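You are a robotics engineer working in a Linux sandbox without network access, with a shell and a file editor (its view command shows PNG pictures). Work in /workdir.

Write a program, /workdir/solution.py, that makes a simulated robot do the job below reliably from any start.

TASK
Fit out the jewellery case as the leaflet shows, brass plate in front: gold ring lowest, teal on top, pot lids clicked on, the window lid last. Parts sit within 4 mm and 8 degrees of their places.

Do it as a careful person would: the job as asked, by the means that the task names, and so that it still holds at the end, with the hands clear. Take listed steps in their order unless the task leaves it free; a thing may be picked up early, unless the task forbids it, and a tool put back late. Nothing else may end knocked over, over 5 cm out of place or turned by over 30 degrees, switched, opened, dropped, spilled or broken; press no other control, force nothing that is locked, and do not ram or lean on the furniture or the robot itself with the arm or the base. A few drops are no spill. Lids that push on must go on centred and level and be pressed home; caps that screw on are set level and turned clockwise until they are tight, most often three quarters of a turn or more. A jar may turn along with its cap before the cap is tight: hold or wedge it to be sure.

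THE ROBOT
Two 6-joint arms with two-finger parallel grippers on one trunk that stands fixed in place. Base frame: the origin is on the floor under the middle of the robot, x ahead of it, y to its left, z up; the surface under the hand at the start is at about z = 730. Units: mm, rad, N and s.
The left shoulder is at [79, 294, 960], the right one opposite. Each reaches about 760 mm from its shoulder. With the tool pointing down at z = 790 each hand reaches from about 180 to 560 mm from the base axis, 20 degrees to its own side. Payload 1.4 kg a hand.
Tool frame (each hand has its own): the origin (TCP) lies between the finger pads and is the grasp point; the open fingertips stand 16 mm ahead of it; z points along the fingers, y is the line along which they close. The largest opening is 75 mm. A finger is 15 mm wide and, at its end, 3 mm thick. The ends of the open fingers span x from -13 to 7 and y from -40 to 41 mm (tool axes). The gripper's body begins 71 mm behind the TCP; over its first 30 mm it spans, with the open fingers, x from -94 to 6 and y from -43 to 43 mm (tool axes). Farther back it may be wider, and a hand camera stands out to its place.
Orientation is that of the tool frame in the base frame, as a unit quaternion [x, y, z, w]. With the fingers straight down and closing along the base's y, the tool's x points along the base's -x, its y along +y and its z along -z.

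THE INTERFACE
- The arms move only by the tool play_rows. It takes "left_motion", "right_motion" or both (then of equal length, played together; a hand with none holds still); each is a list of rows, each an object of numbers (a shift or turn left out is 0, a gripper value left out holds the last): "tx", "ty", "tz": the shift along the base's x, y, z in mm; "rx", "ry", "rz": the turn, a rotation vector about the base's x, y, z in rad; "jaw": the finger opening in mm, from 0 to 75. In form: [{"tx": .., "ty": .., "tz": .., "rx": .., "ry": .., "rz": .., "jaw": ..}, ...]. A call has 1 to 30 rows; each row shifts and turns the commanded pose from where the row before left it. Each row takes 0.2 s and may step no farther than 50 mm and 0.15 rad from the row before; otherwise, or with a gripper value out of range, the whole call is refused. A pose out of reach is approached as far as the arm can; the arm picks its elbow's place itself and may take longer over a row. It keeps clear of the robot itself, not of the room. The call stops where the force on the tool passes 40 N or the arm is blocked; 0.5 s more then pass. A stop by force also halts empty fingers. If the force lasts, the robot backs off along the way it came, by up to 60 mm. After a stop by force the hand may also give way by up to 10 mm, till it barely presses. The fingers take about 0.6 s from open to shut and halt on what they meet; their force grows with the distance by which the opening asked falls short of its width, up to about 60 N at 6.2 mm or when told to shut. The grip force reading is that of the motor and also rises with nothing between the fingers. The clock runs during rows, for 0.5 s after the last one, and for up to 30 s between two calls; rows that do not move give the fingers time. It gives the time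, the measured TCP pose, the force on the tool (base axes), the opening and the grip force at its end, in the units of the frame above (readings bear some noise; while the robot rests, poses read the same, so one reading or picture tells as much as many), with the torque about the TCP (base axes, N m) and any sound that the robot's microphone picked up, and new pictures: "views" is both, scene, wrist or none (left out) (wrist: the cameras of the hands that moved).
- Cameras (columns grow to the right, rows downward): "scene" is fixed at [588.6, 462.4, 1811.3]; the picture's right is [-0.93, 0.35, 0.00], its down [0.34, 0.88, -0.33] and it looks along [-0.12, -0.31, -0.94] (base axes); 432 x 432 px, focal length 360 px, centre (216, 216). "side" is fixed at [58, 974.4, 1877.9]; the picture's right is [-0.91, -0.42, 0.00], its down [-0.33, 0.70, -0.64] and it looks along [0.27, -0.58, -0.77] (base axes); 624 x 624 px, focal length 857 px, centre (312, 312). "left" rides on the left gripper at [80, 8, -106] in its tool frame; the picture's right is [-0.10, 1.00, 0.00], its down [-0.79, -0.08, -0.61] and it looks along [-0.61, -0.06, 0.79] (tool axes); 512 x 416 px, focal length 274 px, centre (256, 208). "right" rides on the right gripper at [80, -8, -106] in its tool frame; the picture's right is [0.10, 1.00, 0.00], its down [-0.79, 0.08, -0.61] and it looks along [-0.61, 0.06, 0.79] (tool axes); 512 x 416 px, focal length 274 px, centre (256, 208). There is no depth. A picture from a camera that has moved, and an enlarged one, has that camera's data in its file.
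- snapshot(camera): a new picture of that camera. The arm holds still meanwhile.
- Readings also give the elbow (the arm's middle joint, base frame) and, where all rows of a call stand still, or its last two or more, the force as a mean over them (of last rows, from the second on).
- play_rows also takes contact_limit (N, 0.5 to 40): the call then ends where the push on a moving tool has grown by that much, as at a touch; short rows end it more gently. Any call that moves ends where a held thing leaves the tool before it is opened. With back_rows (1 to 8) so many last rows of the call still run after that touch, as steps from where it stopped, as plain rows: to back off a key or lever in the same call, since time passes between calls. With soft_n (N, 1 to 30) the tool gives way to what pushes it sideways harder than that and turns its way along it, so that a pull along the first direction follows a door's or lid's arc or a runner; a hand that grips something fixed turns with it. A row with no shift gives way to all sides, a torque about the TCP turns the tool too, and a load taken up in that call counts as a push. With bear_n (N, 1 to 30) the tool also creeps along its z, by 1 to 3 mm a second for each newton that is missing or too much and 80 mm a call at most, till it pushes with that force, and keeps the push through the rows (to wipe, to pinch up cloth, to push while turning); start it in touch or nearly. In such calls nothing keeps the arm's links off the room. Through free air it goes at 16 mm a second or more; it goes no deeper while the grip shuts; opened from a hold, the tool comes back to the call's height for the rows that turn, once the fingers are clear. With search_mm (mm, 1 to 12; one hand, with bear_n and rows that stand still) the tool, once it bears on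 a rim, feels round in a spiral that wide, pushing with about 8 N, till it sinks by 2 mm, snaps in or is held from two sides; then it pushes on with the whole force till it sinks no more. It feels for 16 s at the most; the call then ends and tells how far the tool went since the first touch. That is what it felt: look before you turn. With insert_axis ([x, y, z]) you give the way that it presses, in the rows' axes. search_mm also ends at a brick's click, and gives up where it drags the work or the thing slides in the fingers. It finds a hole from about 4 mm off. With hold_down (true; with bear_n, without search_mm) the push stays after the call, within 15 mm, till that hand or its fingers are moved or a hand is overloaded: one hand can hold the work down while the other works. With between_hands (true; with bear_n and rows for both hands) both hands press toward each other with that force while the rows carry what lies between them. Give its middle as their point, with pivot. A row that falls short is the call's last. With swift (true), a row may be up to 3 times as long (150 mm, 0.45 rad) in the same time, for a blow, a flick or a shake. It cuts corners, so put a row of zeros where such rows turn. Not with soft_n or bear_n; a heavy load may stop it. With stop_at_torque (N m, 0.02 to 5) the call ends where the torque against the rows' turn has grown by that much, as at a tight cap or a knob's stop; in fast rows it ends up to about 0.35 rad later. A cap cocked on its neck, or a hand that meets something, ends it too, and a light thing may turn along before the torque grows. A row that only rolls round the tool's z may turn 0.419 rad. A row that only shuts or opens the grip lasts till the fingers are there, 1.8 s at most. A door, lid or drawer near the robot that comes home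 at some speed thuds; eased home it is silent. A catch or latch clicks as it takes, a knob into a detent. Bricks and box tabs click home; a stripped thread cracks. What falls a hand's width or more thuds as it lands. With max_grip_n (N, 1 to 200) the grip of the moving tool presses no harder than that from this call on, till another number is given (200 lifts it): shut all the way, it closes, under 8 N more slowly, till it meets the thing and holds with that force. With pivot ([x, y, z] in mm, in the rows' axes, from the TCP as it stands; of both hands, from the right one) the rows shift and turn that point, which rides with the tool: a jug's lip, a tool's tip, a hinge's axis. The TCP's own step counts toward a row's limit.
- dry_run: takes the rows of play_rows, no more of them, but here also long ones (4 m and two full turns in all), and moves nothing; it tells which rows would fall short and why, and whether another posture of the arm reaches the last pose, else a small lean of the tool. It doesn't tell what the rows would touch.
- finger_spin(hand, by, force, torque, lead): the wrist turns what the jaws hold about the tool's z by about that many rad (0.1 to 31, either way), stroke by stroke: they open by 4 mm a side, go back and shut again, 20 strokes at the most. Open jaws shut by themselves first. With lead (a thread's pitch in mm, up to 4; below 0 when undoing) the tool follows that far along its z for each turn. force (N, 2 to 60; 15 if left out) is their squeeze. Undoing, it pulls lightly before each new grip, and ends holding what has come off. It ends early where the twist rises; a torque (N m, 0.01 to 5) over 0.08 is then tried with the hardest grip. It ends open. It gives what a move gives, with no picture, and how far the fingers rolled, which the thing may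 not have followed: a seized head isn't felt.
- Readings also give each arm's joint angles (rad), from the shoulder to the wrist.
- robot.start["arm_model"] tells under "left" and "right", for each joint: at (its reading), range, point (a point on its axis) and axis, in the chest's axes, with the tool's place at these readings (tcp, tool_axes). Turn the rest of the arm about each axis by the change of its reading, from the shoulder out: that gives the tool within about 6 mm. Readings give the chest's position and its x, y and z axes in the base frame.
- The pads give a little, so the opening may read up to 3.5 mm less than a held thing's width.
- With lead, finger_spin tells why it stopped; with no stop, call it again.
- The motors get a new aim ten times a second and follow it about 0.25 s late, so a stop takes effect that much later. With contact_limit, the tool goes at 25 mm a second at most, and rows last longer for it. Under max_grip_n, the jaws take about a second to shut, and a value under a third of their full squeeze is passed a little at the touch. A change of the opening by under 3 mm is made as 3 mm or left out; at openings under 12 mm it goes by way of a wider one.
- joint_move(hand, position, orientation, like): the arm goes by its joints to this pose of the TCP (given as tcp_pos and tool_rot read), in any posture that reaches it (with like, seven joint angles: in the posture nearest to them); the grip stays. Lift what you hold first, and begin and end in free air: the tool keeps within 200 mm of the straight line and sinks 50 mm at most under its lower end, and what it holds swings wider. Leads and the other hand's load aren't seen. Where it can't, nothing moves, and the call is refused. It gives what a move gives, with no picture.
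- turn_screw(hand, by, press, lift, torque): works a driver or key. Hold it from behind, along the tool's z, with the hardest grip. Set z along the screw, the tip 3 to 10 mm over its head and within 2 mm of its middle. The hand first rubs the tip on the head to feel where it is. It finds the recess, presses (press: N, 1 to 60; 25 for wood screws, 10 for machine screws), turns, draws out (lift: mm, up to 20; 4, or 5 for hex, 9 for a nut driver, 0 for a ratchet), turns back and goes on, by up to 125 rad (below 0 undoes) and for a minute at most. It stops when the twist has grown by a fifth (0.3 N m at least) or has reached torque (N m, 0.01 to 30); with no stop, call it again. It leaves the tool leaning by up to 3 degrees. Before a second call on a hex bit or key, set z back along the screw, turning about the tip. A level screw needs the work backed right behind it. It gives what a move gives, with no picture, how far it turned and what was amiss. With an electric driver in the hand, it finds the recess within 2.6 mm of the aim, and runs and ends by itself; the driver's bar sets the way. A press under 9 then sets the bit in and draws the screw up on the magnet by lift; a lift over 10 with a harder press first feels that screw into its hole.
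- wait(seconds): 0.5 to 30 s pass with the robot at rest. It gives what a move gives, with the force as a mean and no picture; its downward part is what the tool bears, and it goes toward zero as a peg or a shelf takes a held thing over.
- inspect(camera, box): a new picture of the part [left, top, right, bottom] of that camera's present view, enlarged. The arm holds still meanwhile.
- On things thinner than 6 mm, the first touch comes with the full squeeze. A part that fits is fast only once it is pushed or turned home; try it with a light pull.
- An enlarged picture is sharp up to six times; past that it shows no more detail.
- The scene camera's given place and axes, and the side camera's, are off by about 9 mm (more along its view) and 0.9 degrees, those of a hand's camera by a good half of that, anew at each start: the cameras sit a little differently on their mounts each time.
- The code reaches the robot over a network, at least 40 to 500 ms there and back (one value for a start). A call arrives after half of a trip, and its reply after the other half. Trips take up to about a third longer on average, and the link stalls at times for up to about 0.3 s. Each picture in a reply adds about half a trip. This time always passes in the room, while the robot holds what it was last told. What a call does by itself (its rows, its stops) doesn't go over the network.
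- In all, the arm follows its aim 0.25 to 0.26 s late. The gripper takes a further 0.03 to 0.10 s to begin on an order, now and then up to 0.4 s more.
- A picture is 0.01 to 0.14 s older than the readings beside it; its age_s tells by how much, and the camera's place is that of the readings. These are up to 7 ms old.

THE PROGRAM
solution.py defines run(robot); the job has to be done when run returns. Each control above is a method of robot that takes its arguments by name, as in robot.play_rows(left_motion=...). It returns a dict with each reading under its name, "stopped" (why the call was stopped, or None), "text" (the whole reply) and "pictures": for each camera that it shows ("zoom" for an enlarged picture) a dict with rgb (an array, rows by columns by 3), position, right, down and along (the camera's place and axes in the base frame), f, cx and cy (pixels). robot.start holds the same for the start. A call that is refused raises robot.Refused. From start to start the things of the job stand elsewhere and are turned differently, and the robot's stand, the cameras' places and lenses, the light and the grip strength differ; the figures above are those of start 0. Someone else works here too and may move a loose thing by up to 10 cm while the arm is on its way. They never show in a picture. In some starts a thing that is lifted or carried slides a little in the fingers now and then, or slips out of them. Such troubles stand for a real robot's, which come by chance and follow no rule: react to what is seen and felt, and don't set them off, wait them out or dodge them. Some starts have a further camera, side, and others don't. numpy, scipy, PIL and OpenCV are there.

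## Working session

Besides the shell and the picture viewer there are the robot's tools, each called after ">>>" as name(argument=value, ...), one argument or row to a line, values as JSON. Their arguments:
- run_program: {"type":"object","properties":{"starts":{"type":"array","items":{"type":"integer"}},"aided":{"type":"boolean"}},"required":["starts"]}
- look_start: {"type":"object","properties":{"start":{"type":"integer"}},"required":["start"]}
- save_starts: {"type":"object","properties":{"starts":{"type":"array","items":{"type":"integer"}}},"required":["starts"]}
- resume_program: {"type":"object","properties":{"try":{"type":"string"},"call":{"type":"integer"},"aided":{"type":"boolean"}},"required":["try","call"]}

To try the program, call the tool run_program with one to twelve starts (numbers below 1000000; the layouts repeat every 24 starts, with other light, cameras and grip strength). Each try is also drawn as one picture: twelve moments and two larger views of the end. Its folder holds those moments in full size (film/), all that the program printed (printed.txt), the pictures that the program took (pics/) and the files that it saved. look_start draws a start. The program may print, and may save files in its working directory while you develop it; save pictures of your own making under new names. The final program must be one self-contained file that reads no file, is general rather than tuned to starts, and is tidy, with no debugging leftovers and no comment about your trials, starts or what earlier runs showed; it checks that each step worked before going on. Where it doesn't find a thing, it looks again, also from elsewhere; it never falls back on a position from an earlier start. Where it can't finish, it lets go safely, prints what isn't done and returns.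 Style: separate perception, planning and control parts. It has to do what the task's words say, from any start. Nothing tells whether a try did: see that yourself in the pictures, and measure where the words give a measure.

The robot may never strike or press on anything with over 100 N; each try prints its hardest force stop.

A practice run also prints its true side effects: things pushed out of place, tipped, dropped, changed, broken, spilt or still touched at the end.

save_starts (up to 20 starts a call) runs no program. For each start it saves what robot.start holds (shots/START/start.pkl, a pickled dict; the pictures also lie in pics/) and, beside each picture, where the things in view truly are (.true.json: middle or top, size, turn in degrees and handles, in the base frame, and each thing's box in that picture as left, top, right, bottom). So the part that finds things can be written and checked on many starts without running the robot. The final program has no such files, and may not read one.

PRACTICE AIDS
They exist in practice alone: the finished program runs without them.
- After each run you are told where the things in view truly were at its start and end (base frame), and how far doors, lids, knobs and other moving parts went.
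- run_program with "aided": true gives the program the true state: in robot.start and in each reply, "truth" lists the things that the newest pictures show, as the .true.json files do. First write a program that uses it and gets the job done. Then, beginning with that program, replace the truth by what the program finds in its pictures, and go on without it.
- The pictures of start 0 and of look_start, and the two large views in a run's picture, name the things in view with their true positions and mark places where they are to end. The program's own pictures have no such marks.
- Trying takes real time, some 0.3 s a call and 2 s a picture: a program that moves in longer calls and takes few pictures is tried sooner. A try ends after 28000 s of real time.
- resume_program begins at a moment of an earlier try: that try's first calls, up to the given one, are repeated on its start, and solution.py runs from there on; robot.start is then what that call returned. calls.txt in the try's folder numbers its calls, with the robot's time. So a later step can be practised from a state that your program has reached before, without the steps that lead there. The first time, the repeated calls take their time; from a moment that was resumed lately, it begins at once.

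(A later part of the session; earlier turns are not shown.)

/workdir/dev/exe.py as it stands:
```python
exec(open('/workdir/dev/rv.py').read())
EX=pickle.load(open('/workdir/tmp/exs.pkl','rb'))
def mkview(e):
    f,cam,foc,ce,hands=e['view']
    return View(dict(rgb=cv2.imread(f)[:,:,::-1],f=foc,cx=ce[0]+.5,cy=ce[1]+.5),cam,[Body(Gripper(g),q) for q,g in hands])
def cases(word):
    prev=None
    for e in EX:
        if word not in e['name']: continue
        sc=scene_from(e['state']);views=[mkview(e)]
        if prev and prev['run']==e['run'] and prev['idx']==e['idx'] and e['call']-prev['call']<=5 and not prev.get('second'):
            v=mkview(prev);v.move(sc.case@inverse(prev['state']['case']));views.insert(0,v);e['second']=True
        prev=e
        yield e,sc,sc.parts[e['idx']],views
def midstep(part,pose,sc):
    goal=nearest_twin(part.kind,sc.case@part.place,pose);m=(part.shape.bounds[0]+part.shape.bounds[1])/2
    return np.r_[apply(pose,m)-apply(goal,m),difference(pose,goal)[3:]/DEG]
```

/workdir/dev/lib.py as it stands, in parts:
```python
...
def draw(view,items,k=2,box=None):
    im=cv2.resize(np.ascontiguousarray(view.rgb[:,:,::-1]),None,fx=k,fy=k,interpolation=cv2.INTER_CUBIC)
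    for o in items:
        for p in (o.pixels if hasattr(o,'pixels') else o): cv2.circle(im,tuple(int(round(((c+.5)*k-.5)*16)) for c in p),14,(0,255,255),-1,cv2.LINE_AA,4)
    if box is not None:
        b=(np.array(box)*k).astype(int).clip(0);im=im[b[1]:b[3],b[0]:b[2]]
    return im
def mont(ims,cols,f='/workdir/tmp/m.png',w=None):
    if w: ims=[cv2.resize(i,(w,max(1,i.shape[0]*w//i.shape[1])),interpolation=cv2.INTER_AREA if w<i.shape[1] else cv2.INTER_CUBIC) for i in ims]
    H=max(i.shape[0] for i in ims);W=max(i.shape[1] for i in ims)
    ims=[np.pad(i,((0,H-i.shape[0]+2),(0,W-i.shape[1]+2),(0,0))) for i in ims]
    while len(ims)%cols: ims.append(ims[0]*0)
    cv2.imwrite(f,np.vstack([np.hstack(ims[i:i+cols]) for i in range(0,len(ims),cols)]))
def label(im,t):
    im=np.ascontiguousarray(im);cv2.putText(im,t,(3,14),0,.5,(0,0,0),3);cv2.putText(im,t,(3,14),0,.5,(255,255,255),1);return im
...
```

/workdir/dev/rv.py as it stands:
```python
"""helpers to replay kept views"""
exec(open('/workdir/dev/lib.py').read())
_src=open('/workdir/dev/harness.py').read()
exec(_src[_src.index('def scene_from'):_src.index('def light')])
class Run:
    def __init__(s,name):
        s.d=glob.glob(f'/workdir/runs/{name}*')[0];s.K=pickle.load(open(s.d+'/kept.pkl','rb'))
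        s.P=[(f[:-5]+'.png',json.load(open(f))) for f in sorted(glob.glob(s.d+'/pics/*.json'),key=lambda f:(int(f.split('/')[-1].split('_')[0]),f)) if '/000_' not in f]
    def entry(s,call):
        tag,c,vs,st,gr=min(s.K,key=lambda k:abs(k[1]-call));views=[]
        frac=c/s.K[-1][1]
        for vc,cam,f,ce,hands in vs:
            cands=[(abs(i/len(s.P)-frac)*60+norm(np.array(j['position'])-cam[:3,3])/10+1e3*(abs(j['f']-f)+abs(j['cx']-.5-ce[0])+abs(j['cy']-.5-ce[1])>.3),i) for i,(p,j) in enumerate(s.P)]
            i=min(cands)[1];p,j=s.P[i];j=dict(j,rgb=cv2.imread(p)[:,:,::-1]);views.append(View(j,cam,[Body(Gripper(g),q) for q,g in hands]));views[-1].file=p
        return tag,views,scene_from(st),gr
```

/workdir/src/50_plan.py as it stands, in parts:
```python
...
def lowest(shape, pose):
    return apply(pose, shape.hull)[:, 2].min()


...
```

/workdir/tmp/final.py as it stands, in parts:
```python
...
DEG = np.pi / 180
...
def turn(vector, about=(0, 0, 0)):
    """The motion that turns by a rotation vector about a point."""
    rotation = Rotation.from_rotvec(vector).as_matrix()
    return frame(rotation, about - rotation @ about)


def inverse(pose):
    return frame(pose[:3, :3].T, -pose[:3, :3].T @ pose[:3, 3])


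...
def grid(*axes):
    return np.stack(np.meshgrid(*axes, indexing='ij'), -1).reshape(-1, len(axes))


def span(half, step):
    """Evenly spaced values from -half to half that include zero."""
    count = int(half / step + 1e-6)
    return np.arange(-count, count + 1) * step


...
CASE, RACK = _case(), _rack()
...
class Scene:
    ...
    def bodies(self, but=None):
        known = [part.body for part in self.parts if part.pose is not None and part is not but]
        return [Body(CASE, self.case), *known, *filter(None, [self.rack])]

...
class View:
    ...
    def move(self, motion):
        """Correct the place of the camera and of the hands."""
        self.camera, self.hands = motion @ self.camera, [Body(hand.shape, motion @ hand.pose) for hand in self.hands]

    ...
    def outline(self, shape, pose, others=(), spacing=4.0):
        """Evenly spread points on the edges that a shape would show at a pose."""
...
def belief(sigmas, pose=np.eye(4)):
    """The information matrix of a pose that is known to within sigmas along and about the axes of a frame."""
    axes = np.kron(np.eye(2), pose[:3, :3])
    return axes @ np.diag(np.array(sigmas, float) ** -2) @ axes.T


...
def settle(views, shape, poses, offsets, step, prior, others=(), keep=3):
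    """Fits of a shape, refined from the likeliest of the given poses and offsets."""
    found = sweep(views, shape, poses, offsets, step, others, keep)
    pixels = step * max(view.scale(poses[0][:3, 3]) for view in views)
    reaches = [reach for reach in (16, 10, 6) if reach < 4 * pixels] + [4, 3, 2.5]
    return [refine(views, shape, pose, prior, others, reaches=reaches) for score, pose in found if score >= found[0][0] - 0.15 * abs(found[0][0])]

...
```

```bash
cd /workdir; tail -n +415 runs/034_start113/out.txt | grep -vE "sink|trim" | cut -c1-150 | head -70; cat > tmp/t.py <<'E'
exec(open('/workdir/dev/rv.py').read())
R=Run('034_start113');ims=[]
for c in (331,333,337,339,446,449):
    tag,views,sc,gr=R.entry(c);v=views[1];p=sc.parts[3]
    goal=sc.case@p.place
    ims.append(label(draw(v,[v.outline(p.shape,goal,sc.bodies(but=p)),v.outline(CASE,sc.case,sc.bodies()[1:],spacing=9)],k=1),str(c)))
mont(ims,3)
E
python3 tmp/t.py
```

```text
387|  plan ring roll L w21 o25 s31/33 h0 t13 c8.7
391|   case 63 628 [ 1.1  0.9 -2.9 -4.2 -1.6 -6.7]
402|   gap 20.9 of 21 27.3
406|   case 73 863 [-1.0  0.0  1.5  1.6  1.3 13.3]
406|   load 39 198 [  3.1  -0.1   0.1 -12.3  50.1  10.4] gap 20.5
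406|   line up [ -2.4  -4.0 -14.4 -19.7 -53.7   3.2]
409|   case 68 943 [-1.4  0.9 -0.9  1.6  6.3  0.4]
409|   load 37 201 [  0.1   0.2   0.2 -12.8   3.2  18.8] gap 20.5
409|   line up [ -0.7   0.1  -1.3 -21.1   0.5   7.5]
419|   case 66 938 [-0.8  0.8  0.6 -1.7  3.2 -2.9]
419|   load 42 207 [-0.0  0.3 -0.2 -8.3 -1.5 -3.6] gap 20.5
419|   GATE ring roll 50 try 0 to 37.2: 38.1 38.1 [ -0.3  -4.5  38.1  -3.6 -21.2  11.3]
419|   line up [  1.0   1.0  -0.9   3.6  21.2 -11.3]
432|   case 56 915 [ 1.3 -0.4  0.0 -1.0 -2.9 -2.7]
432|   load 52 103 [-0.1  0.1 -0.3 -0.6 -4.2 -7.8] gap 20.2
432|   GATE ring roll 34 try 0 to 3.2: 1.7 1.7 [ -0.9  -2.7   1.7 -14.9 -14.3  -1.1]
432|   line up [  1.0   2.8   1.5  14.9  14.3   1.1]
440|   case 51 910 [ 0.6  2.7 -0.6  0.1  1.9  3.3]
440|   load 50 105 [-0.5 -0.1  0.7 -0.9  4.1  1.8] gap 20.2
440|   GATE ring roll 0 try 0 to -1.0: 1.7 1.7 [  0.9  -2.4   1.7   3.7 -16.8  -3.9]
446|   case 70 1173 [-0.9 -3.9  1.9 10.0 -7.8  3.1]
446|  examine ring roll left 51 137 [ 1.7  1.1  5.3 -2.4 -2.1  0.2]
449|   case 70 885 [-1.1  0.1 -1.4 -2.8  6.6 -4.5]
449|  examine ring roll left 41 286 [ 0.4 -5.2  3.6  4.1 -0.9 -0.5]
449|  plan ring roll L w21 o25 s31/32 h0 t13 c7.1
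453|   case 65 665 [ 1.4  1.0  0.3 -9.6 -3.3 -2.8]
464|   gap 20.2 of 21 26.9
468|   case 70 859 [ 0.8 -0.9 -0.2  3.9 -2.6  4.3]
468|   load 34 199 [  3.6  -0.0   2.5 -15.0  55.2   3.9] gap 20.2
468|  replan ring roll L w21 o41 s32/35 mis10 h0 t13 c1.9
470|   case 72 820 [-0.7  1.2 -0.4  2.6  3.2  0.7]
470|   load 35 198 [ 0.3  0.2 -0.4 -4.1 -2.4  3.3] gap 20.2
470|   line up [ -2.8  -3.7 -18.3  -4.9   4.1  -1.7]
473|   case 71 956 [ 0.3 -0.5  0.3 -1.6 -1.2  0.4]
473|   load 35 200 [  0.1   0.3   0.1 -11.6   4.1  10.6] gap 20.2
473|   line up [ -0.3  -0.5  -0.2 -20.6  -5.6   3.2]
483|   case 65 994 [-0.0  0.1 -0.6 -1.1  1.2 -1.0]
483|   load 39 210 [ -0.1   0.4  -0.1 -14.1  -0.2   4.3] gap 20.2
483|   GATE ring roll 50 try 0 to 37.2: 37.4 37.4 [-6.0 -1.6 37.4 10.7  8.2  4.0]
483|   line up [  6.5  -1.9  -0.2 -10.7  -8.2  -4.0]
498|   case 55 932 [-0.3  0.6  0.6 -1.7  2.2 -5.1]
498|   load 51 112 [ 0.0 -0.1  1.0 -6.6 10.6 18.8] gap 20.2
498|   GATE ring roll 34 try 0 to 3.2: 1.3 1.3 [ 0.9 -3.9  1.3 15.8 33.0 -2.2]
498|   line up [ -0.9   3.9   1.9 -15.8 -33.0   2.2]
508|   case 53 926 [ 0.1  1.3 -1.0  3.0  2.8 -0.5]
508|   load 54 113 [ -0.5   0.1  -0.5   3.4  -8.1 -15.8] gap 20.2
508|   GATE ring roll 0 try 0 to -1.0: 2.1 2.1 [  0.7  -2.6   2.1 -25.1 -30.0   7.0]
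512| GIVE UP the ring roll could not be brought to its place (it does not sit right)
513| END sim 932 real 1715 cpu 185
```

View /workdir/tmp/m.png

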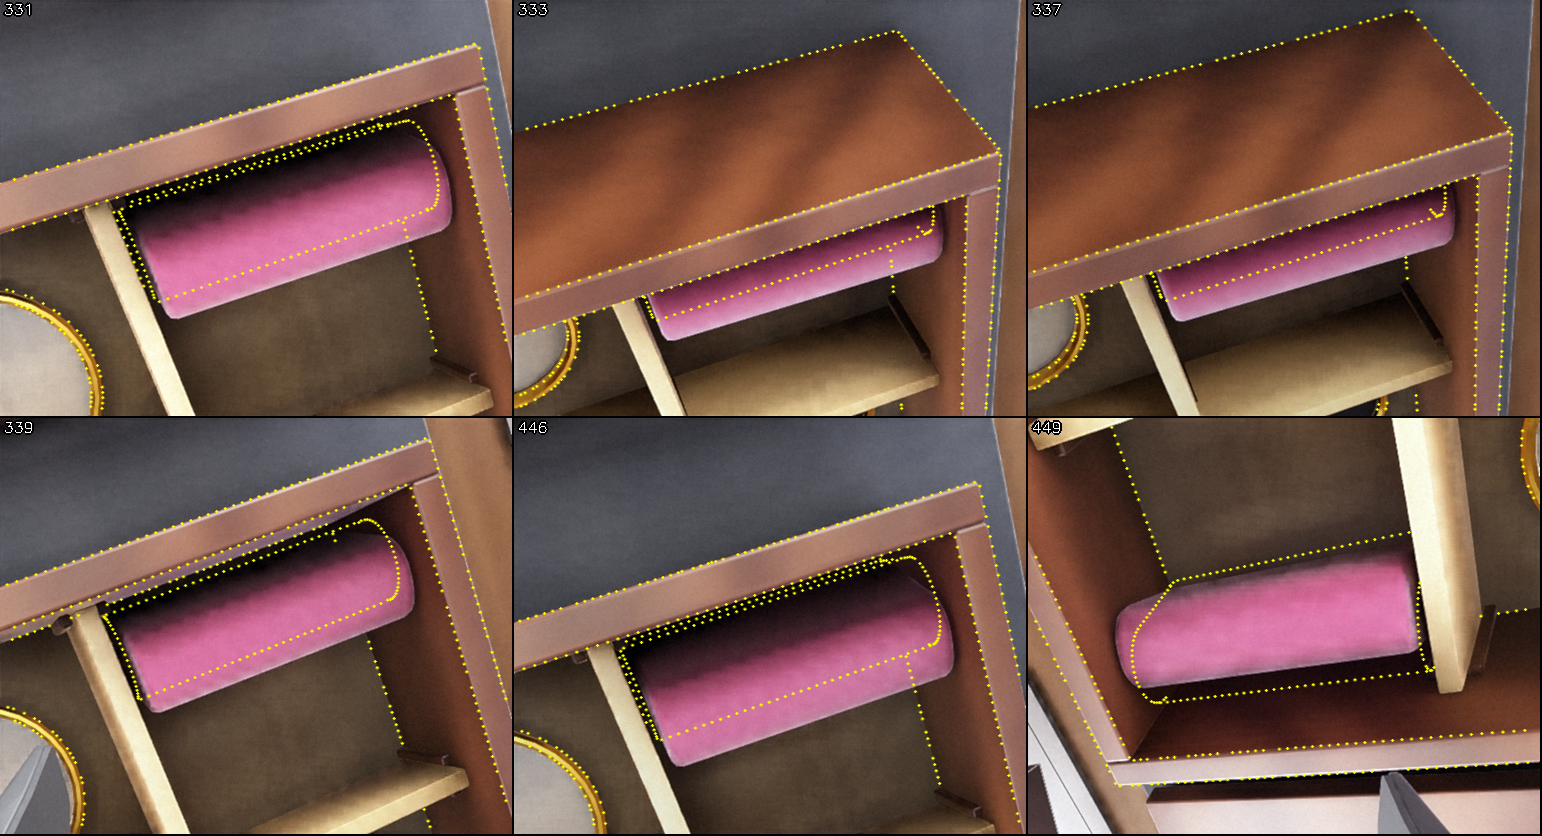

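```bash
cd /workdir; ls runs/034_start113/film; grep -n "plan ring roll\|replan" runs/034_start113/out.txt; sed -n '/=== 3/,/^300|/p' runs/034_start113/out.txt | grep -vE "sink|trim" | cut -c1-150; python3 -c "
import cv2
im=cv2.imread('runs/034_start113/film.png');print(im.shape)
"
```

```text
00_0s.png
01_30s.png
02_68s.png
03_100s.png
04_164s.png
05_228s.png
06_300s.png
07_373s.png
08_463s.png
09_583s.png
10_759s.png
11_933s.png
318:274|  plan ring roll L w21 o41 s39/40 h0 t13 c3.7
321:275|  plan ring roll L w21 o41 s37/41 h0 t18 c4.1
415:387|  plan ring roll L w21 o25 s31/33 h0 t13 c8.7
465:449|  plan ring roll L w21 o25 s31/32 h0 t13 c7.1
476:468|  replan ring roll L w21 o41 s32/35 mis10 h0 t13 c1.9
274| === 3 ring roll  sim 588 real 1103 cpu 117
274|  plan ring roll L w21 o41 s39/40 h0 t13 c3.7
275|   spot ring roll 72 107 [-2.8 -3.0  3.9  2.2 -1.0  0.7]
275|   spot white pot lid 70 118 [-2.8 -3.0  2.8 -1.3  0.1  0.0]
275|  plan ring roll L w21 o41 s37/41 h0 t18 c4.1
276|   spot ring roll 74 104 [-0.2  1.1 -0.9 -0.0  0.7  0.1]
276|   spot white pot lid 69 104 [-0.2  1.4 -1.2  0.1  0.2 -0.2]
279|   spot ring roll 63 129 [-1.2 -0.9  0.4 -0.6 -0.2 -0.3]
283|   gap 19.8 of 21 27.0
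287|   case 70 952 [-0.3  2.3 -1.3  0.5  6.9 -0.9]
287|   load 60 164 [-1.2  0.0 -0.5  3.5 -9.1  0.1] gap 19.8
287|   line up [ -2.0  -0.6 -16.2   2.7  10.3   2.9]
293|   case 68 1081 [-0.2 -0.1  2.2 -1.7 -0.4 -2.8]
293|   load 68 162 [ 0.1 -0.1  0.0  1.7  4.5  5.6] gap 19.8
293|   line up [  0.4  -0.1   4.2 -18.8  -2.4  -2.7]
(1000, 1280, 3)
```

View /workdir/runs/034_start113/film.png

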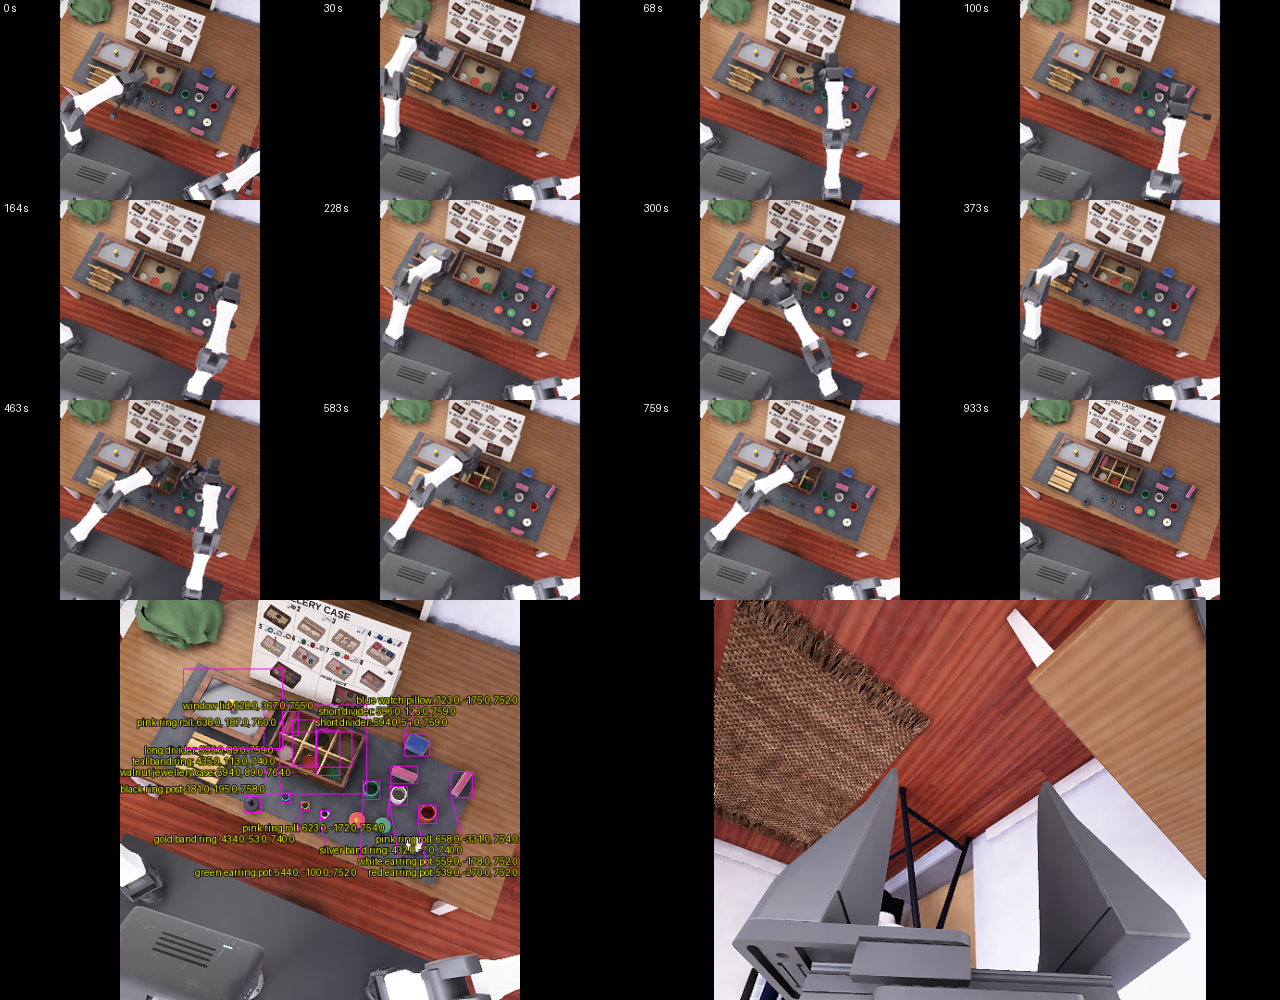

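```bash
cd /workdir; cat > tmp/t.py <<'E'
exec(open('/workdir/dev/exe.py').read())
def joint(run,calls,idx):
    R=Run(run);V=[];sc0=None
    for c in calls:
        tag,views,sc,gr=R.entry(c)
        if sc0 is None: sc0=sc
        v=views[1];v.move(sc0.case@inverse(sc.case));V.append(v)
    sc=sc0;p=sc.parts[idx];goal=sc.case@p.place;others=sc.bodies(but=p);res=[]
    for tx in (-10,0,7,14,21,28):
        for ty in (-6,0,6):
            pose=goal@turn(X*tx*DEG,25.5*Z)@turn(Y*ty*DEG,18*Z)
            fits=settle(V,p.shape,[pose],grid(span(3,1),span(7,1),span(6,1)),1,belief([3,3,3,.02,.02,.05]),others,keep=1)
            res+=[(f.support,f) for f in fits]
    res.sort(key=lambda r:-r[0])
    for s,f in res[:7]: print(run,calls[0],round(s*100),f.count,midstep(p,f.pose,sc),'low %.1f'%(lowest(p.shape,f.pose)-goal[2,3]))
    return [label(draw(v,[v.outline(p.shape,res[0][1].pose,others,spacing=8)],k=1),'') for v in V],V
a,V=joint('034_start113',(331,333,339),3);b,W=joint('034_start113',(446,449),3)
def bright(v): return (255*(v.rgb[:,:,::-1]/255.)**.45).astype(np.uint8)
mont([bright(V[0]),bright(W[0]),bright(W[1]),a[0],b[0],b[1]],3)
E
python3 tmp/t.py
```

```text
034_start113 331 63 305 [ 0.6 -2.3  4.5 18.6 -1.4 -0.2] low 1.3
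034_start113 331 62 322 [ 0.6 -5.4  4.2 -5.8 -0.7 -0.7] low 2.5
034_start113 331 62 379 [ 0.6 -3.1  4.3 12.5 -1.  -0.5] low 1.8
034_start113 331 61 271 [ 0.6 -1.1  5.1 28.4 -1.7 -0.1] low 1.4
034_start113 331 59 267 [ 0.8 -1.3  4.8 27.5 -2.5  0.3] low 0.6
034_start113 331 58 297 [ 1.2 -2.4  3.2 19.2 -2.7  0.2] low -0.9
034_start113 331 56 366 [ 1.  -3.2  3.5 12.8 -2.2 -0.2] low 0.2
034_start113 446 55 255 [-0.1 -4.2  4.2 22.2 -1.5 -0.3] low 0.7
034_start113 446 52 298 [-0.7 -4.8  4.2 17.7 -0.8 -0.3] low 1.4
034_start113 446 48 202 [-0.6 -3.4  4.2 28.  -3.6 -0.4] low -0.5
034_start113 446 48 299 [-0.4 -4.4  5.1 21.   2.  -0.3] low 2.2
034_start113 446 48 221 [-0.8 -3.6  4.6 27.9 -0.8 -0.2] low 1.5
034_start113 446 46 241 [ -0.3  -8.4   3.7 -10.   -0.9  -0.6] low 1.5
034_start113 446 45 271 [-0.6 -4.7  4.  16.7 -3.9 -0.3] low -0.6
```

View /workdir/tmp/m.png

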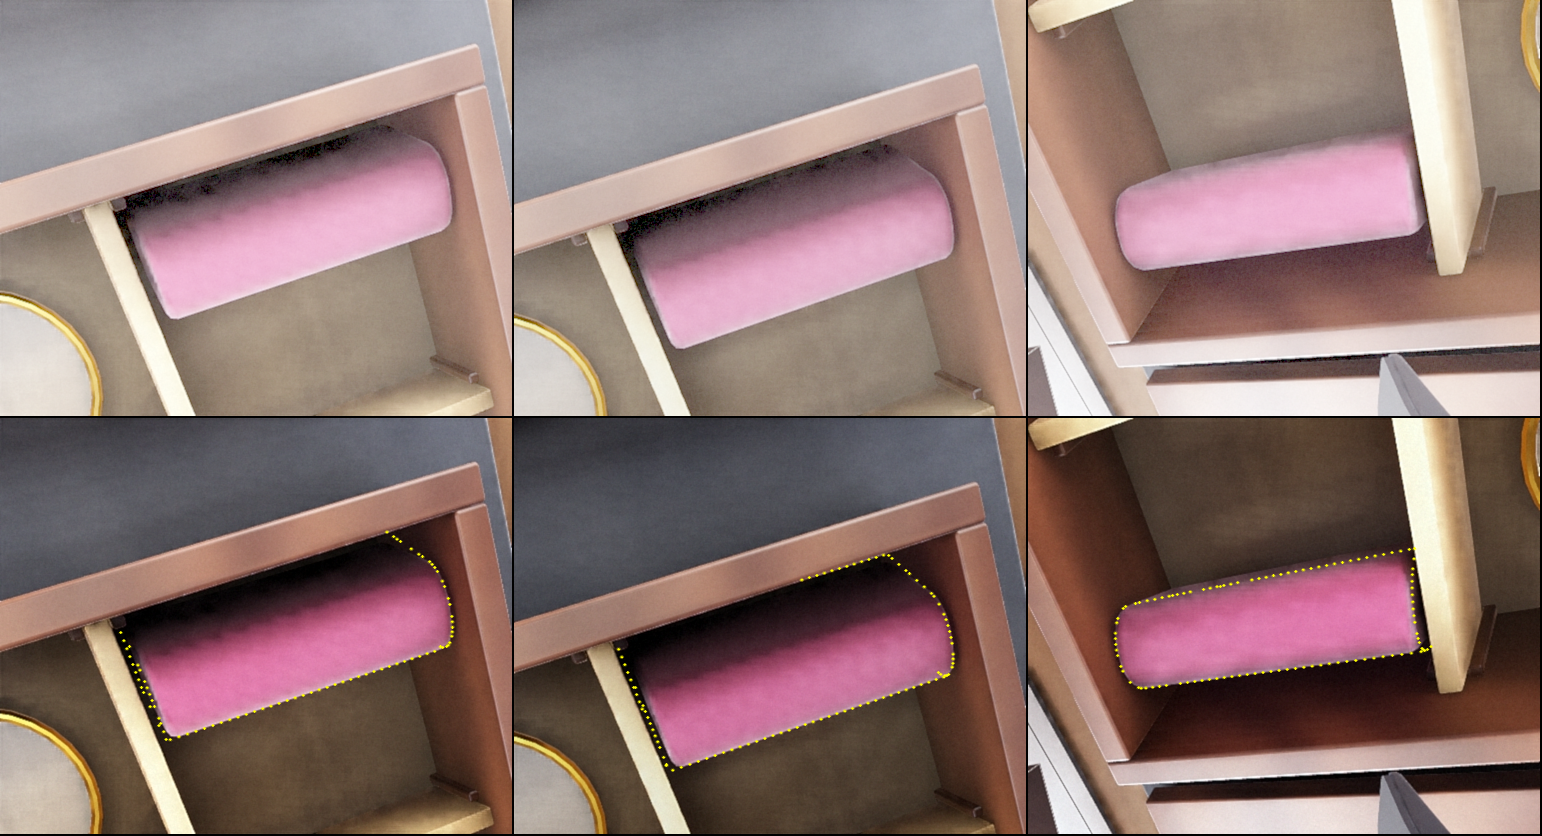

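```bash
cd /workdir; for d in runs/034_*; do echo == $d; grep -E "plan (green|red|white) pot [LR]|plan ring post|GATE (green pot|red pot|white pot|ring post) 3 |examine (green pot|red pot|white pot|ring post) (left|right)" $d/out.txt | grep -v halt | sed -E 's/^[0-9]+\| +//; s/ +/ /g; s/GATE .* 3 try/ try/; s/examine (.*) (left|right)/ EX/' | cut -c1-75; done | head -230
```

```text
== runs/034_start107
plan ring post L w15 o35 s1/1 h0 t0 c0.0
 try 0 to -1.0: 0.3 0.5 [-0.1 0.1 0.3 -3.2 -6.9 0.0]
 EX 78 134 [-0.2 0.1 0.7 -0.1 -0.1 0.0]
plan green pot L w44 o64 s1/1 h0 t0 c0.5
 try 0 to -1.0: 0.1 0.5 [-0.5 0.6 0.1 -4.8 7.6 -0.1]
 EX 66 192 [ 0.1 0.6 -0.9 -0.2 0.3 -0.0]
plan red pot L w44 o64 s23/22 h0 t0 c0.9
 try 0 to -1.0: 1.2 3.5 [ 3.1 -0.7 1.2 -21.5 -105.7 0.2]
 try 1 to -1.0: 1.4 2.3 [-0.7 -0.3 1.4 4.1 45.0 -0.1]
 try 2 to -1.0: 4.5 5.6 [ 0.0 0.6 4.5 -8.7 -47.4 0.1]
 try 3 to -1.0: 4.8 5.9 [ 1.1 -0.3 4.8 -12.5 -52.0 0.1]
 try 4 to -1.0: 4.7 5.9 [ 1.3 -0.5 4.7 -17.2 -54.3 0.1]
 try 5 to -1.0: 4.9 6.0 [ 1.9 -1.2 4.9 -22.1 -46.9 -0.0]
 try 6 to -1.0: 4.8 5.7 [ 0.6 -1.1 4.8 -25.1 -37.5 0.0]
 try 0 to -1.0: 1.4 2.5 [ 1.3 -0.6 1.4 -15.4 48.3 0.0]
 try 1 to -1.0: 3.2 3.9 [ 0.2 -0.4 3.2 -19.2 -30.4 0.1]
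 try 2 to -1.0: 3.0 3.4 [ 0.1 0.8 3.0 -13.8 -14.6 0.1]
 try 3 to -1.0: 2.9 3.2 [ -0.2 0.5 2.9 -13.5 -2.4 0.1]
 try 4 to -1.0: 2.2 2.7 [ 0.9 0.0 2.2 -12.1 14.2 0.0]
 try 5 to -1.0: 2.3 2.8 [ 0.2 -0.7 2.3 -12.1 13.8 0.0]
 try 6 to -1.0: 2.6 3.0 [-1.1 -0.1 2.6 -1.6 5.6 -0.0]
== runs/034_start109
plan ring post L w15 o35 s31/31 h0 t0 c1.2
plan ring post L w15 o35 s30/31 h0 t0 c1.2
 try 0 to -1.0: -0.4 -0.1 [ 0.8 -0.1 -0.4 0.2 -14.0 0.0]
 EX 71 200 [-0.8 0.7 0.8 -0.5 0.8 -0.0]
plan green pot L w44 o64 s30/31 h0 t0 c1.4
 try 0 to -1.0: -1.3 -1.0 [ 2.2 0.1 -1.3 3.9 -8.3 0.0]
 EX 70 256 [-0.9 1.0 1.1 -0.3 0.7 -0.0]
plan red pot L w44 o64 s15/15 h0 t0 c0.7
 try 0 to -1.0: 4.9 5.5 [ 1.3 0.7 4.9 -19.9 -10.8 -0.1]
 try 1 to -1.0: 4.7 5.5 [ 1.6 -1.5 4.7 -32.8 -15.1 -0.2]
 try 2 to -1.0: 4.5 5.3 [ 1.2 -0.8 4.5 -30.9 -21.6 -0.3]
 try 3 to -1.0: 5.0 5.7 [ 2.2 1.4 5.0 -20.2 -23.6 -0.0]
 try 4 to -1.0: 4.5 5.5 [ 0.5 -0.5 4.5 -31.4 -24.8 -0.1]
 try 5 to -1.0: 4.5 5.4 [ 1.2 -0.2 4.5 -30.3 -28.7 -0.1]
 try 6 to -1.0: 4.4 5.6 [ -0.5 0.2 4.4 -35.0 -31.2 -0.1]
 try 0 to -1.0: 6.6 7.1 [ 1.1 -1.0 6.6 -0.0 25.1 -0.1]
 try 1 to -1.0: 4.5 5.0 [ 2.3 -0.8 4.5 -6.9 -7.9 0.1]
 try 2 to -1.0: 0.9 1.0 [-0.8 0.6 0.9 3.0 8.8 -0.1]
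 EX 75 261 [-0.6 0.7 0.7 0.2 0.9 -0.0]
plan white pot L w44 o64 s7/8 h0 t0 c0.6
 try 0 to -1.0: 0.4 1.2 [ -0.0 -0.2 0.4 -18.8 -26.5 0.1]
 EX 71 222 [ 0.0 0.4 0.2 0.6 0.4 -0.0]
== runs/034_start111
plan ring post L w15 o35 s8/7 h0 t0 c0.1
plan ring post L w15 o35 s8/7 h0 t0 c0.1
replan ring post L w15 o35 s5/5 h0 t0 c0.0
 try 0 to -1.0: 0.9 1.2 [-0.6 0.4 0.9 -3.1 -5.2 0.0]
 EX 68 123 [-0.9 0.3 1.7 -0.1 0.2 -0.0]
== runs/034_start112
plan ring post L w15 o35 s14/1 h0 t0 c0.3
plan ring post L w15 o35 s17/8 h0 t0 c0.2
plan ring post L w15 o35 s10/8 h0 t0 c0.1
 try 0 to -1.0: 0.1 0.5 [ -0.1 -0.4 0.1 6.3 -12.4 0.1]
 EX 69 159 [ 0.4 -0.5 0.3 0.3 0.1 -0.0]
plan green pot R w44 o64 s7/7 h0 t0 c0.5
 try 0 to -1.0: 0.9 0.9 [-0.4 -0.7 0.9 -6.3 -4.3 -0.0]
 EX 67 192 [ 1.1 0.1 -0.3 0.2 -0.8 -0.0]
plan red pot R w44 o64 s15/16 h0 t0 c0.6
 try 0 to -1.0: 0.3 0.7 [ 0.2 0.0 0.3 8.6 -2.0 -0.0]
 EX 70 214 [ 0.5 -0.7 1.3 -0.8 0.8 0.0]
plan white pot R w44 o64 s30/31 h0 t0 c1.8
 try 0 to -1.0: 0.5 0.7 [ 0.7 0.2 0.5 -5.0 12.2 0.1]
 EX 76 260 [-0.6 -1.0 1.2 -1.0 0.1 0.0]
== runs/034_start113
== runs/034_start115
plan ring post L w15 o35 s30/30 h0 t0 c1.8
plan ring post L w15 o35 s30/30 h0 t0 c1.8
 try 0 to -1.0: 0.2 0.7 [ 2.6 -0.8 0.2 -10.2 12.4 0.1]
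 EX 68 202 [-0.3 0.1 1.6 -0.5 -0.3 -0.0]
plan green pot L w44 o64 s30/30 h0 t0 c1.4
 try 0 to -1.0: 3.2 3.6 [ -0.0 -0.4 3.2 -4.9 -16.2 0.0]
 try 1 to -1.0: 3.1 3.2 [ 0.4 -0.2 3.1 -1.8 -7.7 0.0]
 try 2 to -1.0: 2.8 3.0 [ 0.1 -0.7 2.8 -1.3 8.2 -0.0]
 try 3 to -1.0: 2.6 3.0 [ 0.7 -0.3 2.6 7.5 19.5 -0.0]
 try 4 to -1.0: 3.1 3.4 [ 0.6 -0.1 3.1 -6.3 -8.6 0.0]
 try 5 to -1.0: 1.2 1.4 [ 1.0 -0.2 1.2 2.6 -13.0 0.0]
 EX 77 216 [ 0.2 0.8 -0.6 -0.4 0.1 0.0]
plan red pot L w44 o64 s15/15 h0 t0 c0.7
 try 0 to -1.0: 4.2 5.0 [ 1.4 -0.6 4.2 0.3 -32.4 0.0]
 try 1 to -1.0: 4.2 4.9 [ 1.4 -0.9 4.2 0.4 -31.2 -0.1]
 try 2 to -1.0: 4.2 5.0 [ 1.5 -0.5 4.2 0.2 -40.3 0.0]
 try 3 to -1.0: 0.5 1.3 [ 0.2 -0.3 0.5 -3.4 -33.7 0.0]
 EX 79 244 [-0.3 -0.1 0.4 -0.2 0.4 0.0]
plan white pot L w44 o64 s0/0 h0 t0 c1.2
 try 0 to -1.0: 0.6 1.6 [ 0.9 0.7 0.6 12.0 -43.0 -0.5]
 EX 69 192 [ 0.9 0.7 -0.3 0.5 -0.2 -0.0]
== runs/034_start116
plan ring post L w15 o35 s22/23 h0 t0 c0.5
plan ring post L w15 o35 s22/23 h0 t0 c0.5
 try 0 to -1.0: -0.3 0.1 [ 1.3 -0.4 -0.3 -15.9 -11.5 0.0]
 EX 70 163 [ 1.1 0.3 -0.8 -0.0 1.3 -0.0]
plan green pot L w44 o64 s30/30 h0 t0 c1.4
 try 0 to -1.0: -0.5 -0.3 [ 0.2 0.1 -0.5 -3.1 -5.1 0.0]
 EX 85 231 [-0.6 0.1 0.6 -0.8 0.7 -0.0]
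plan red pot L w44 o64 s8/8 h0 t0 c0.5
plan red pot L w44 o64 s8/8 h0 t0 c0.5
 try 0 to -1.0: 0.1 0.5 [-0.7 0.4 0.1 -6.9 10.6 -0.0]
 EX 75 192 [-0.4 0.5 -0.7 -0.2 0.4 0.0]
plan white pot L w44 o64 s22/22 h0 t0 c1.6
replan white pot L w44 o64 s22/23 h0 t0 c3.3
 try 0 to -1.0: 0.1 0.9 [ 0.9 0.3 0.1 7.0 -26.8 -0.2]
 EX 73 192 [ 0.8 -0.6 -1.5 -1.1 -0.2 0.0]
== runs/034_start118
== runs/034_start97
plan ring post L w15 o35 s29/30 h0 t0 c0.8
plan ring post L w15 o35 s30/30 h0 t0 c0.8
 try 0 to -1.0: 3.9 4.8 [ -0.1 -0.8 3.9 -27.8 -19.7 -0.1]
 try 1 to -1.0: -0.3 0.6 [ 1.5 -1.2 -0.3 -18.6 -16.8 0.1]
 EX 63 159 [-0.4 -0.0 -0.3 -0.2 -0.2 0.0]
plan green pot R w44 o64 s15/15 h0 t0 c0.9
plan green pot R w44 o64 s15/15 h0 t0 c0.9
 try 0 to -1.0: 0.1 0.5 [-0.2 0.8 0.1 16.8 -8.0 0.0]
 EX 71 226 [-0.2 0.3 -0.1 -0.6 0.3 0.0]
plan red pot R w44 o64 s22/22 h0 t0 c0.9
plan red pot R w44 o64 s22/22 h0 t0 c0.9
 try 0 to -1.0: -0.5 -0.2 [ 0.8 0.8 -0.5 4.9 5.5 -0.0]
 EX 62 238 [-0.5 -0.3 -0.8 0.4 0.2 -0.0]
plan white pot L w44 o64 s8/7 h0 t0 c0.6
 try 0 to -1.0: 0.8 0.9 [-0.4 0.7 0.8 3.3 -1.2 0.0]
 EX 65 192 [-0.2 0.1 -0.8 -0.3 -0.1 0.0]
== runs/034_start98
plan ring post L w15 o35 s22/22 h0 t0 c0.4
plan ring post L w15 o35 s22/22 h0 t0 c0.5
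 try 0 to -1.0: -0.2 -0.0 [ 0.0 -0.0 -0.2 -7.7 -9.7 0.0]
 EX 66 171 [-0.7 0.0 0.6 -0.4 -1.0 -0.0]
```

```bash
cd /workdir; for s in 118 113 115 98 109 116 97; do d=runs/034_start$s; echo == $s; grep -E "plan (long|short) div|GATE (long|short) div|TROUBLE|=== [0-3] " $d/out.txt | sed -n '1,/=== 3/p' | sed -E 's/ +/ /g; s/divider//' | cut -c1-100 | head -34; done; cat dev/plan24.py | head -50
```

```text
== 118
27| === 0 long  sim 130 real 333 cpu 61
27| plan long  L w5 o25 s22/23 h0 t0 c3.4
29| plan long  L w5 o25 s23/23 h0 t0 c3.4
76| GATE long  50 try 0 to 31.2: 29.6 29.6 [-7.6 0.4 29.6 -0.9 39.7 3.1]
100| GATE long  28 try 0 to -1.0: 34.1 34.1 [ 3.8 -0.7 34.1 -3.4 -14.9 2.2]
136| GATE long  28 try 1 to -1.0: 6.0 6.1 [ 0.2 0.3 6.0 1.0 -3.2 3.4]
162| GATE long  28 try 2 to -1.0: 28.1 28.3 [ 3.3 -0.1 28.1 -0.8 -17.3 0.1]
202| GATE long  28 try 3 to -1.0: 27.9 28.2 [ 4.2 -0.5 27.9 -2.3 -35.0 -1.8]
235| GATE long  28 try 4 to -1.0: 28.1 28.2 [ 2.9 -0.4 28.1 -0.9 -16.2 -0.7]
256| GATE long  28 try 5 to -1.0: 6.9 6.9 [ 0.4 -0.6 6.9 -1.5 -5.7 1.7]
298| GATE long  28 try 6 to -1.0: 27.6 28.0 [ 1.7 -0.7 27.6 -6.3 -16.9 7.4]
298| TROUBLE the long  does not go in
347| GATE long  50 try 0 to 31.2: 28.4 28.8 [-2.3 0.3 28.4 -2.4 7.8 9.7]
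== 113
38| === 0 long  sim 204 real 429 cpu 84
38| plan long  L w5 o25 s23/23 h14 t4 c6.4
39| plan long  L w5 o25 s23/23 h14 t4 c6.4
82| GATE long  36 try 0 to 17.7: 16.8 17.2 [-0.1 0.1 16.8 10.5 18.2 -7.7]
94| GATE long  14 try 0 to -1.0: 14.6 15.4 [ 4.7 0.7 14.6 -0.4 -4.1 8.4]
115| GATE long  14 try 1 to -1.0: -0.1 1.2 [ 0.3 -0.4 -0.1 -4.9 26.0 -0.5]
122| === 1 short  sim 364 real 706 cpu 96
122| plan short  L w5 o25 s31/29 h0 t0 c1.3
163| GATE short  50 try 0 to 31.2: 50.8 50.8 [-2.2 -6.7 50.8 -9.7 -1.1 -6.2]
188| GATE short  50 try 1 to 31.2: 33.2 34.2 [ 0.6 2.7 33.2 2.8 11.9 6.0]
195| GATE short  28 try 0 to 20.2: 21.2 22.8 [ 0.1 0.3 21.2 -8.3 20.1 -3.1]
207| GATE short  17 try 0 to -1.0: 0.9 2.7 [ 0.2 1.2 0.9 -5.9 20.2 1.6]
214| === 2 short  sim 496 real 953 cpu 109
214| plan short  L w5 o25 s23/22 h0 t0 c0.8
247| GATE short  50 try 0 to 31.2: 29.1 29.1 [-0.4 0.2 29.1 2.5 -3.5 8.7]
255| GATE short  28 try 0 to 20.2: 20.2 20.4 [ 0.0 -0.2 20.2 2.0 -1.1 5.4]
267| GATE short  17 try 0 to -1.0: 1.3 2.1 [ 0.3 -0.7 1.3 12.9 7.8 -1.9]
274| === 3 ring roll sim 588 real 1103 cpu 117
== 115
28| === 0 long  sim 120 real 305 cpu 60
28| plan long  L w5 o25 s22/23 h14 t4 c7.0
30| plan long  L w5 o25 s23/23 h14 t4 c7.0
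92| GATE long  36 try 0 to 17.7: 14.0 14.5 [-6.4 -0.6 14.0 -0.9 40.6 4.7]
146| GATE long  14 try 0 to -1.0: -3.1 -2.8 [ 1.3 0.2 -3.1 3.6 3.9 -0.3]
154| === 1 short  sim 413 real 838 cpu 75
154| plan short  L w5 o25 s23/22 h0 t0 c0.8
179| GATE short  50 try 0 to 31.2: 31.0 31.6 [-0.6 0.3 31.0 12.0 7.7 0.0]
188| GATE short  28 try 0 to 20.2: 22.5 23.4 [ 0.4 0.1 22.5 14.0 10.7 1.8]
199| GATE short  17 try 0 to -1.0: 0.7 1.8 [ 0.1 -0.0 0.7 14.2 17.9 5.4]
206| === 2 short  sim 494 real 989 cpu 81
206| plan short  L w5 o25 s23/22 h0 t0 c0.8
250| GATE short  50 try 0 to 31.2: 27.7 27.8 [-0.6 0.2 27.7 11.0 1.1 0.1]
260| GATE short  28 try 0 to 20.2: 19.1 19.5 [-0.1 0.0 19.1 13.0 5.6 2.6]
271| GATE short  17 try 0 to -1.0: 0.8 1.5 [-0.0 0.2 0.8 20.0 13.9 0.3]
279| === 3 ring post sim 614 real 1197 cpu 92
== 98
27| === 0 long  sim 118 real 330 cpu 62
27| plan long  L w5 o25 s7/7 h0 t0 c0.6
29| plan long  L w5 o25 s7/7 h0 t0 c0.6
75| GATE long  50 try 0 to 31.2: 31.9 34.1 [ 2.5 0.3 31.9 -19.8 -0.3 3.7]
102| GATE long  28 try 0 to -1.0: -0.0 0.4 [-0.4 -0.5 -0.0 -1.8 25.7 -0.4]
110| === 1 short  sim 288 real 607 cpu 75
110| plan short  L w5 o25 s8/7 h0 t0 c0.4
143| GATE short  50 try 0 to 31.2: 29.5 29.8 [ 0.1 -0.2 29.5 5.6 3.3 2.2]
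152| GATE short  28 try 0 to 20.2: 19.2 19.8 [-0.7 0.7 19.2 12.7 8.9 -4.7]
163| GATE short  17 try 0 to -1.0: 1.1 1.7 [-0.1 0.3 1.1 22.4 7.6 2.4]
171| === 2 short  sim 375 real 760 cpu 82
171| plan short  L w5 o25 s8/7 h0 t0 c0.2
197| GATE short  50 try 0 to 31.2: 26.8 29.3 [-0.8 0.1 26.8 3.8 32.8 -0.3]
204| GATE short  28 try 0 to 20.2: 19.7 20.3 [ 0.0 0.1 19.7 0.9 -6.9 -1.5]
211| GATE short  17 try 0 to -1.0: -0.3 -0.1 [-0.2 -0.0 -0.3 -5.0 1.4 0.1]
219| === 3 ring post sim 448 real 886 cpu 87
== 109
26| === 0 long  sim 128 real 321 cpu 58
26| plan long  L w5 o25 s23/23 h5 t2 c4.0
28| plan long  L w5 o25 s22/23 h5 t2 c4.0
76| GATE long  45 try 0 to 26.2: 23.5 24.6 [-0.4 0.8 23.5 -5.0 10.4 2.2]
95| GATE long  23 try 0 to -1.0: -0.8 -0.7 [ 0.6 0.9 -0.8 5.7 8.2 0.4]
102| === 1 short  sim 311 real 624 cpu 69
102| plan short  L w5 o25 s23/22 h0 t0 c0.8
135| GATE short  50 try 0 to 31.2: 30.9 31.7 [-0.4 0.0 30.9 14.0 -9.4 1.0]
143| GATE short  28 try 0 to 20.2: 17.2 17.6 [-0.6 0.4 17.2 19.7 -2.1 0.3]
153| GATE short  17 try 0 to -1.0: 0.4 0.5 [-0.5 0.2 0.4 20.5 6.7 3.8]
160| === 2 short  sim 420 real 807 cpu 75
160| plan short  L w5 o25 s15/16 h0 t0 c0.5
195| GATE short  50 try 0 to 31.2: 31.7 32.4 [ 0.3 1.2 31.7 11.2 -6.2 5.0]
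203| GATE short  28 try 0 to 20.2: 14.1 16.1 [ 0.1 3.5 14.1 10.0 20.9 -5.5]
212| GATE short  17 try 0 to -1.0: 29.2 32.5 [ 5.2 -0.5 29.2 5.9 -39.0 4.8]
226| GATE short  17 try 1 to -1.0: 25.0 27.3 [ 1.1 -1.0 25.0 11.9 -31.7 -1.1]
239| GATE short  17 try 2 to -1.0: 24.6 27.5 [ 1.2 -0.9 24.6 -0.6 -37.1 -1.9]
252| GATE short  17 try 3 to -1.0: 1.0 2.6 [ 0.2 -0.0 1.0 -6.1 24.4 0.9]
260| === 3 ring post sim 598 real 1180 cpu 90
== 116
26| === 0 long  sim 131 real 344 cpu 64
26| plan long  L w5 o25 s7/8 h0 t0 c0.5
30| plan long  L w5 o25 s7/8 h0 t0 c0.5
58| GATE long  50 try 0 to 31.2: 32.5 33.5 [-0.4 0.9 32.5 -1.8 17.6 1.7]
76| GATE long  28 try 0 to -1.0: -0.2 0.8 [-0.0 -0.5 -0.2 -1.6 26.5 0.6]
84| === 1 short  sim 274 real 558 cpu 72
84| plan short  L w5 o25 s8/8 h0 t0 c0.2
117| GATE short  50 try 0 to 31.2: 29.0 29.0 [ 0.5 -0.4 29.0 11.0 -1.9 1.0]
124| GATE short  28 try 0 to 20.2: 20.7 21.8 [-0.5 0.6 20.7 14.2 8.7 6.4]
137| GATE short  17 try 0 to -1.0: 0.8 1.9 [-0.0 0.8 0.8 20.7 12.3 -4.0]
144| === 2 short  sim 381 real 739 cpu 79
144| plan short  L w5 o25 s8/7 h0 t0 c0.2
179| GATE short  50 try 0 to 31.2: 29.5 30.5 [-0.6 -0.5 29.5 3.7 9.5 4.6]
188| GATE short  28 try 0 to 20.2: 17.6 19.0 [-1.0 -0.3 17.6 4.7 15.0 -4.7]
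201| GATE short  17 try 0 to -1.0: 0.8 2.4 [-0.3 -0.4 0.8 10.1 18.5 0.0]
209| === 3 ring post sim 499 real 941 cpu 86
== 97
26| === 0 long  sim 129 real 315 cpu 62
26| plan long  L w5 o25 s30/30 h0 t0 c1.6
28| plan long  L w5 o25 s30/30 h0 t0 c1.6
60| GATE long  50 try 0 to 31.2: 32.5 32.8 [ 1.5 0.1 32.5 9.2 -3.9 -3.2]
71| GATE long  28 try 0 to -1.0: 0.9 1.0 [ 0.1 -0.3 0.9 5.3 15.1 -1.2]
78| === 1 short  sim 258 real 509 cpu 69
78| plan short  L w5 o25 s23/23 h0 t0 c1.0
93| replan short  L w5 o0 s22/35 h0 t0 c0.8
112| GATE short  50 try 0 to 31.2: 31.5 31.8 [-0.2 -0.3 31.5 -4.6 -1.9 -1.3]
119| GATE short  28 try 0 to 20.2: 17.8 18.3 [-0.9 0.6 17.8 2.5 10.9 -2.2]
130| GATE short  17 try 0 to -1.0: 0.7 1.8 [ 0.1 0.2 0.7 2.4 11.6 6.2]
140| === 2 short  sim 377 real 708 cpu 78
140| plan short  L w5 o25 s15/15 h0 t0 c0.6
141| plan short  L w5 o25 s15/15 h0 t0 c0.5
143| plan short  L w5 o25 s15/15 h0 t0 c0.6
180| GATE short  50 try 0 to 31.2: 31.7 32.8 [ -0.7 0.2 31.7 9.7 -10.6 -1.9]
188| GATE short  28 try 0 to 20.2: 19.2 19.5 [-0.8 0.4 19.2 14.7 -1.8 2.0]
199| GATE short  17 try 0 to -1.0: -0.3 -0.0 [ 0.1 0.2 -0.3 17.3 0.9 -0.6]
206| === 3 ring post sim 504 real 909 cpu 85
exec(open('/workdir/dev/lib.py').read())
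class FH:
    def __init__(s,st,side): s.side=side;s.kinematics=Kinematics(st,side)
def scene_of(n):
    st=pickle.load(open(f'/workdir/shots/{n}/start.pkl','rb'));T={}
    for f in glob.glob(f'/workdir/shots/{n}/pics/*.true.json'):
        for t in json.load(open(f))['things']: T[(t['name'],tuple(t['centre']))]=t
    T=list(T.values());c=[t for t in T if 'case' in t['name']][0]
    sc=Scene(standing(c['centre'][0]+1,c['centre'][1],MAT,(c['yaw']+90)*DEG))
    sc.rack=Body(RACK,sc.case@shift([-150,280,0]))
    for p in sc.parts:
        if p.kind is POT_LID: p.pose=sc.case@shift([-150,{'red':-185,'green':-272,'white':-358}[p.colour],0]);continue
        key={'ring post':'post','ring roll':'roll'}.get(p.name,p.name).split()
        t=[t for t in T if all(k in t['name'].split() for k in key)]
        if not t: print('missing',p.name);p.pose=sc.case@shift([-100,-300,0]);continue
        t=t[0];T.remove(t);yaw=t['yaw']*DEG+(np.pi/2 if p.kind in(ROLL,WINDOW_LID) else 0)
        p.pose=standing(*t['centre'][:2],t['foot_top_z'][0],yaw);p.racked='divider' in p.name
        if p.kind is ROLL and t['foot_top_z'][1]-t['foot_top_z'][0]<28: p.pose=p.pose@ROLL.rests[1]
    return st,sc
def describe(m,p,sc):
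    t=p.pose@m.start@m.grasp.pose;g=(m.release if m.halt else destination(sc,p)@m.release)
    rel='halt(%d,%d)t%d'%(*g[:2,3],tilt_of(g)/DEG) if m.halt else 'h%d t%d'%(lowest(p.shape,m.release)+.5,tilt_of(m.release)/DEG+.5)
    mis=min(norm(difference(m.start@tw,np.eye(4))[3:]) for tw in p.kind.twins)/DEG
    return '%s%s w%d o%d s%d/%d%s %s c%.1f'%(m.hand.side[0].upper(),'',m.grasp.width,m.opening,np.arccos(min(1,-t[2,2]))/DEG+.5,np.arccos(min(1,-(g@m.grasp.pose)[2,2]))/DEG+.5,' mis%d'%mis if mis>1 else '',rel,m.cost)
if __name__=='__main__':
  verbose=len(sys.argv)<4
  for n in map(int,sys.argv[1:]):
    st,sc=scene_of(n);hands=[FH(st,s) for s in('left','right')];t0=time.time();out=[];cnt=0
    order_by_reach(hands,sc)
    for p in sc.parts:
        line=[];c0=0
        try:
            for k in range(5):
                m=plan_move(hands,sc,p)
                while not m:
                    b=find_blocker(hands,sc,p)
                    if not b: raise Trouble()
                    mb=plan_move(hands,sc,b,aside=True);line.append('ASIDE '+b.name+' '+describe(mb,b,sc));b.pose=mb.release;c0=50;m=plan_move(hands,sc,p)
                line.append(describe(m,p,sc));cnt+=1;c0=max(c0,m.cost-4*m.halt)
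                if not m.halt: break
                g=m.release
                if tilt_of(g)<.7: g=standing(*g[:2,3],MAT,yaw_of(g))
                p.pose=g
        except Trouble as e: line.append('FAIL');c0=99
        p.pose=destination(sc,p);p.inside=True
        if verbose or c0>11: out.append('   %s: %s'%(p.name,' | '.join(line)))
    print(n,sc.case[:2,3],cnt,'moves %.0fs'%(time.time()-t0));print('\n'.join(out),flush=True)
```

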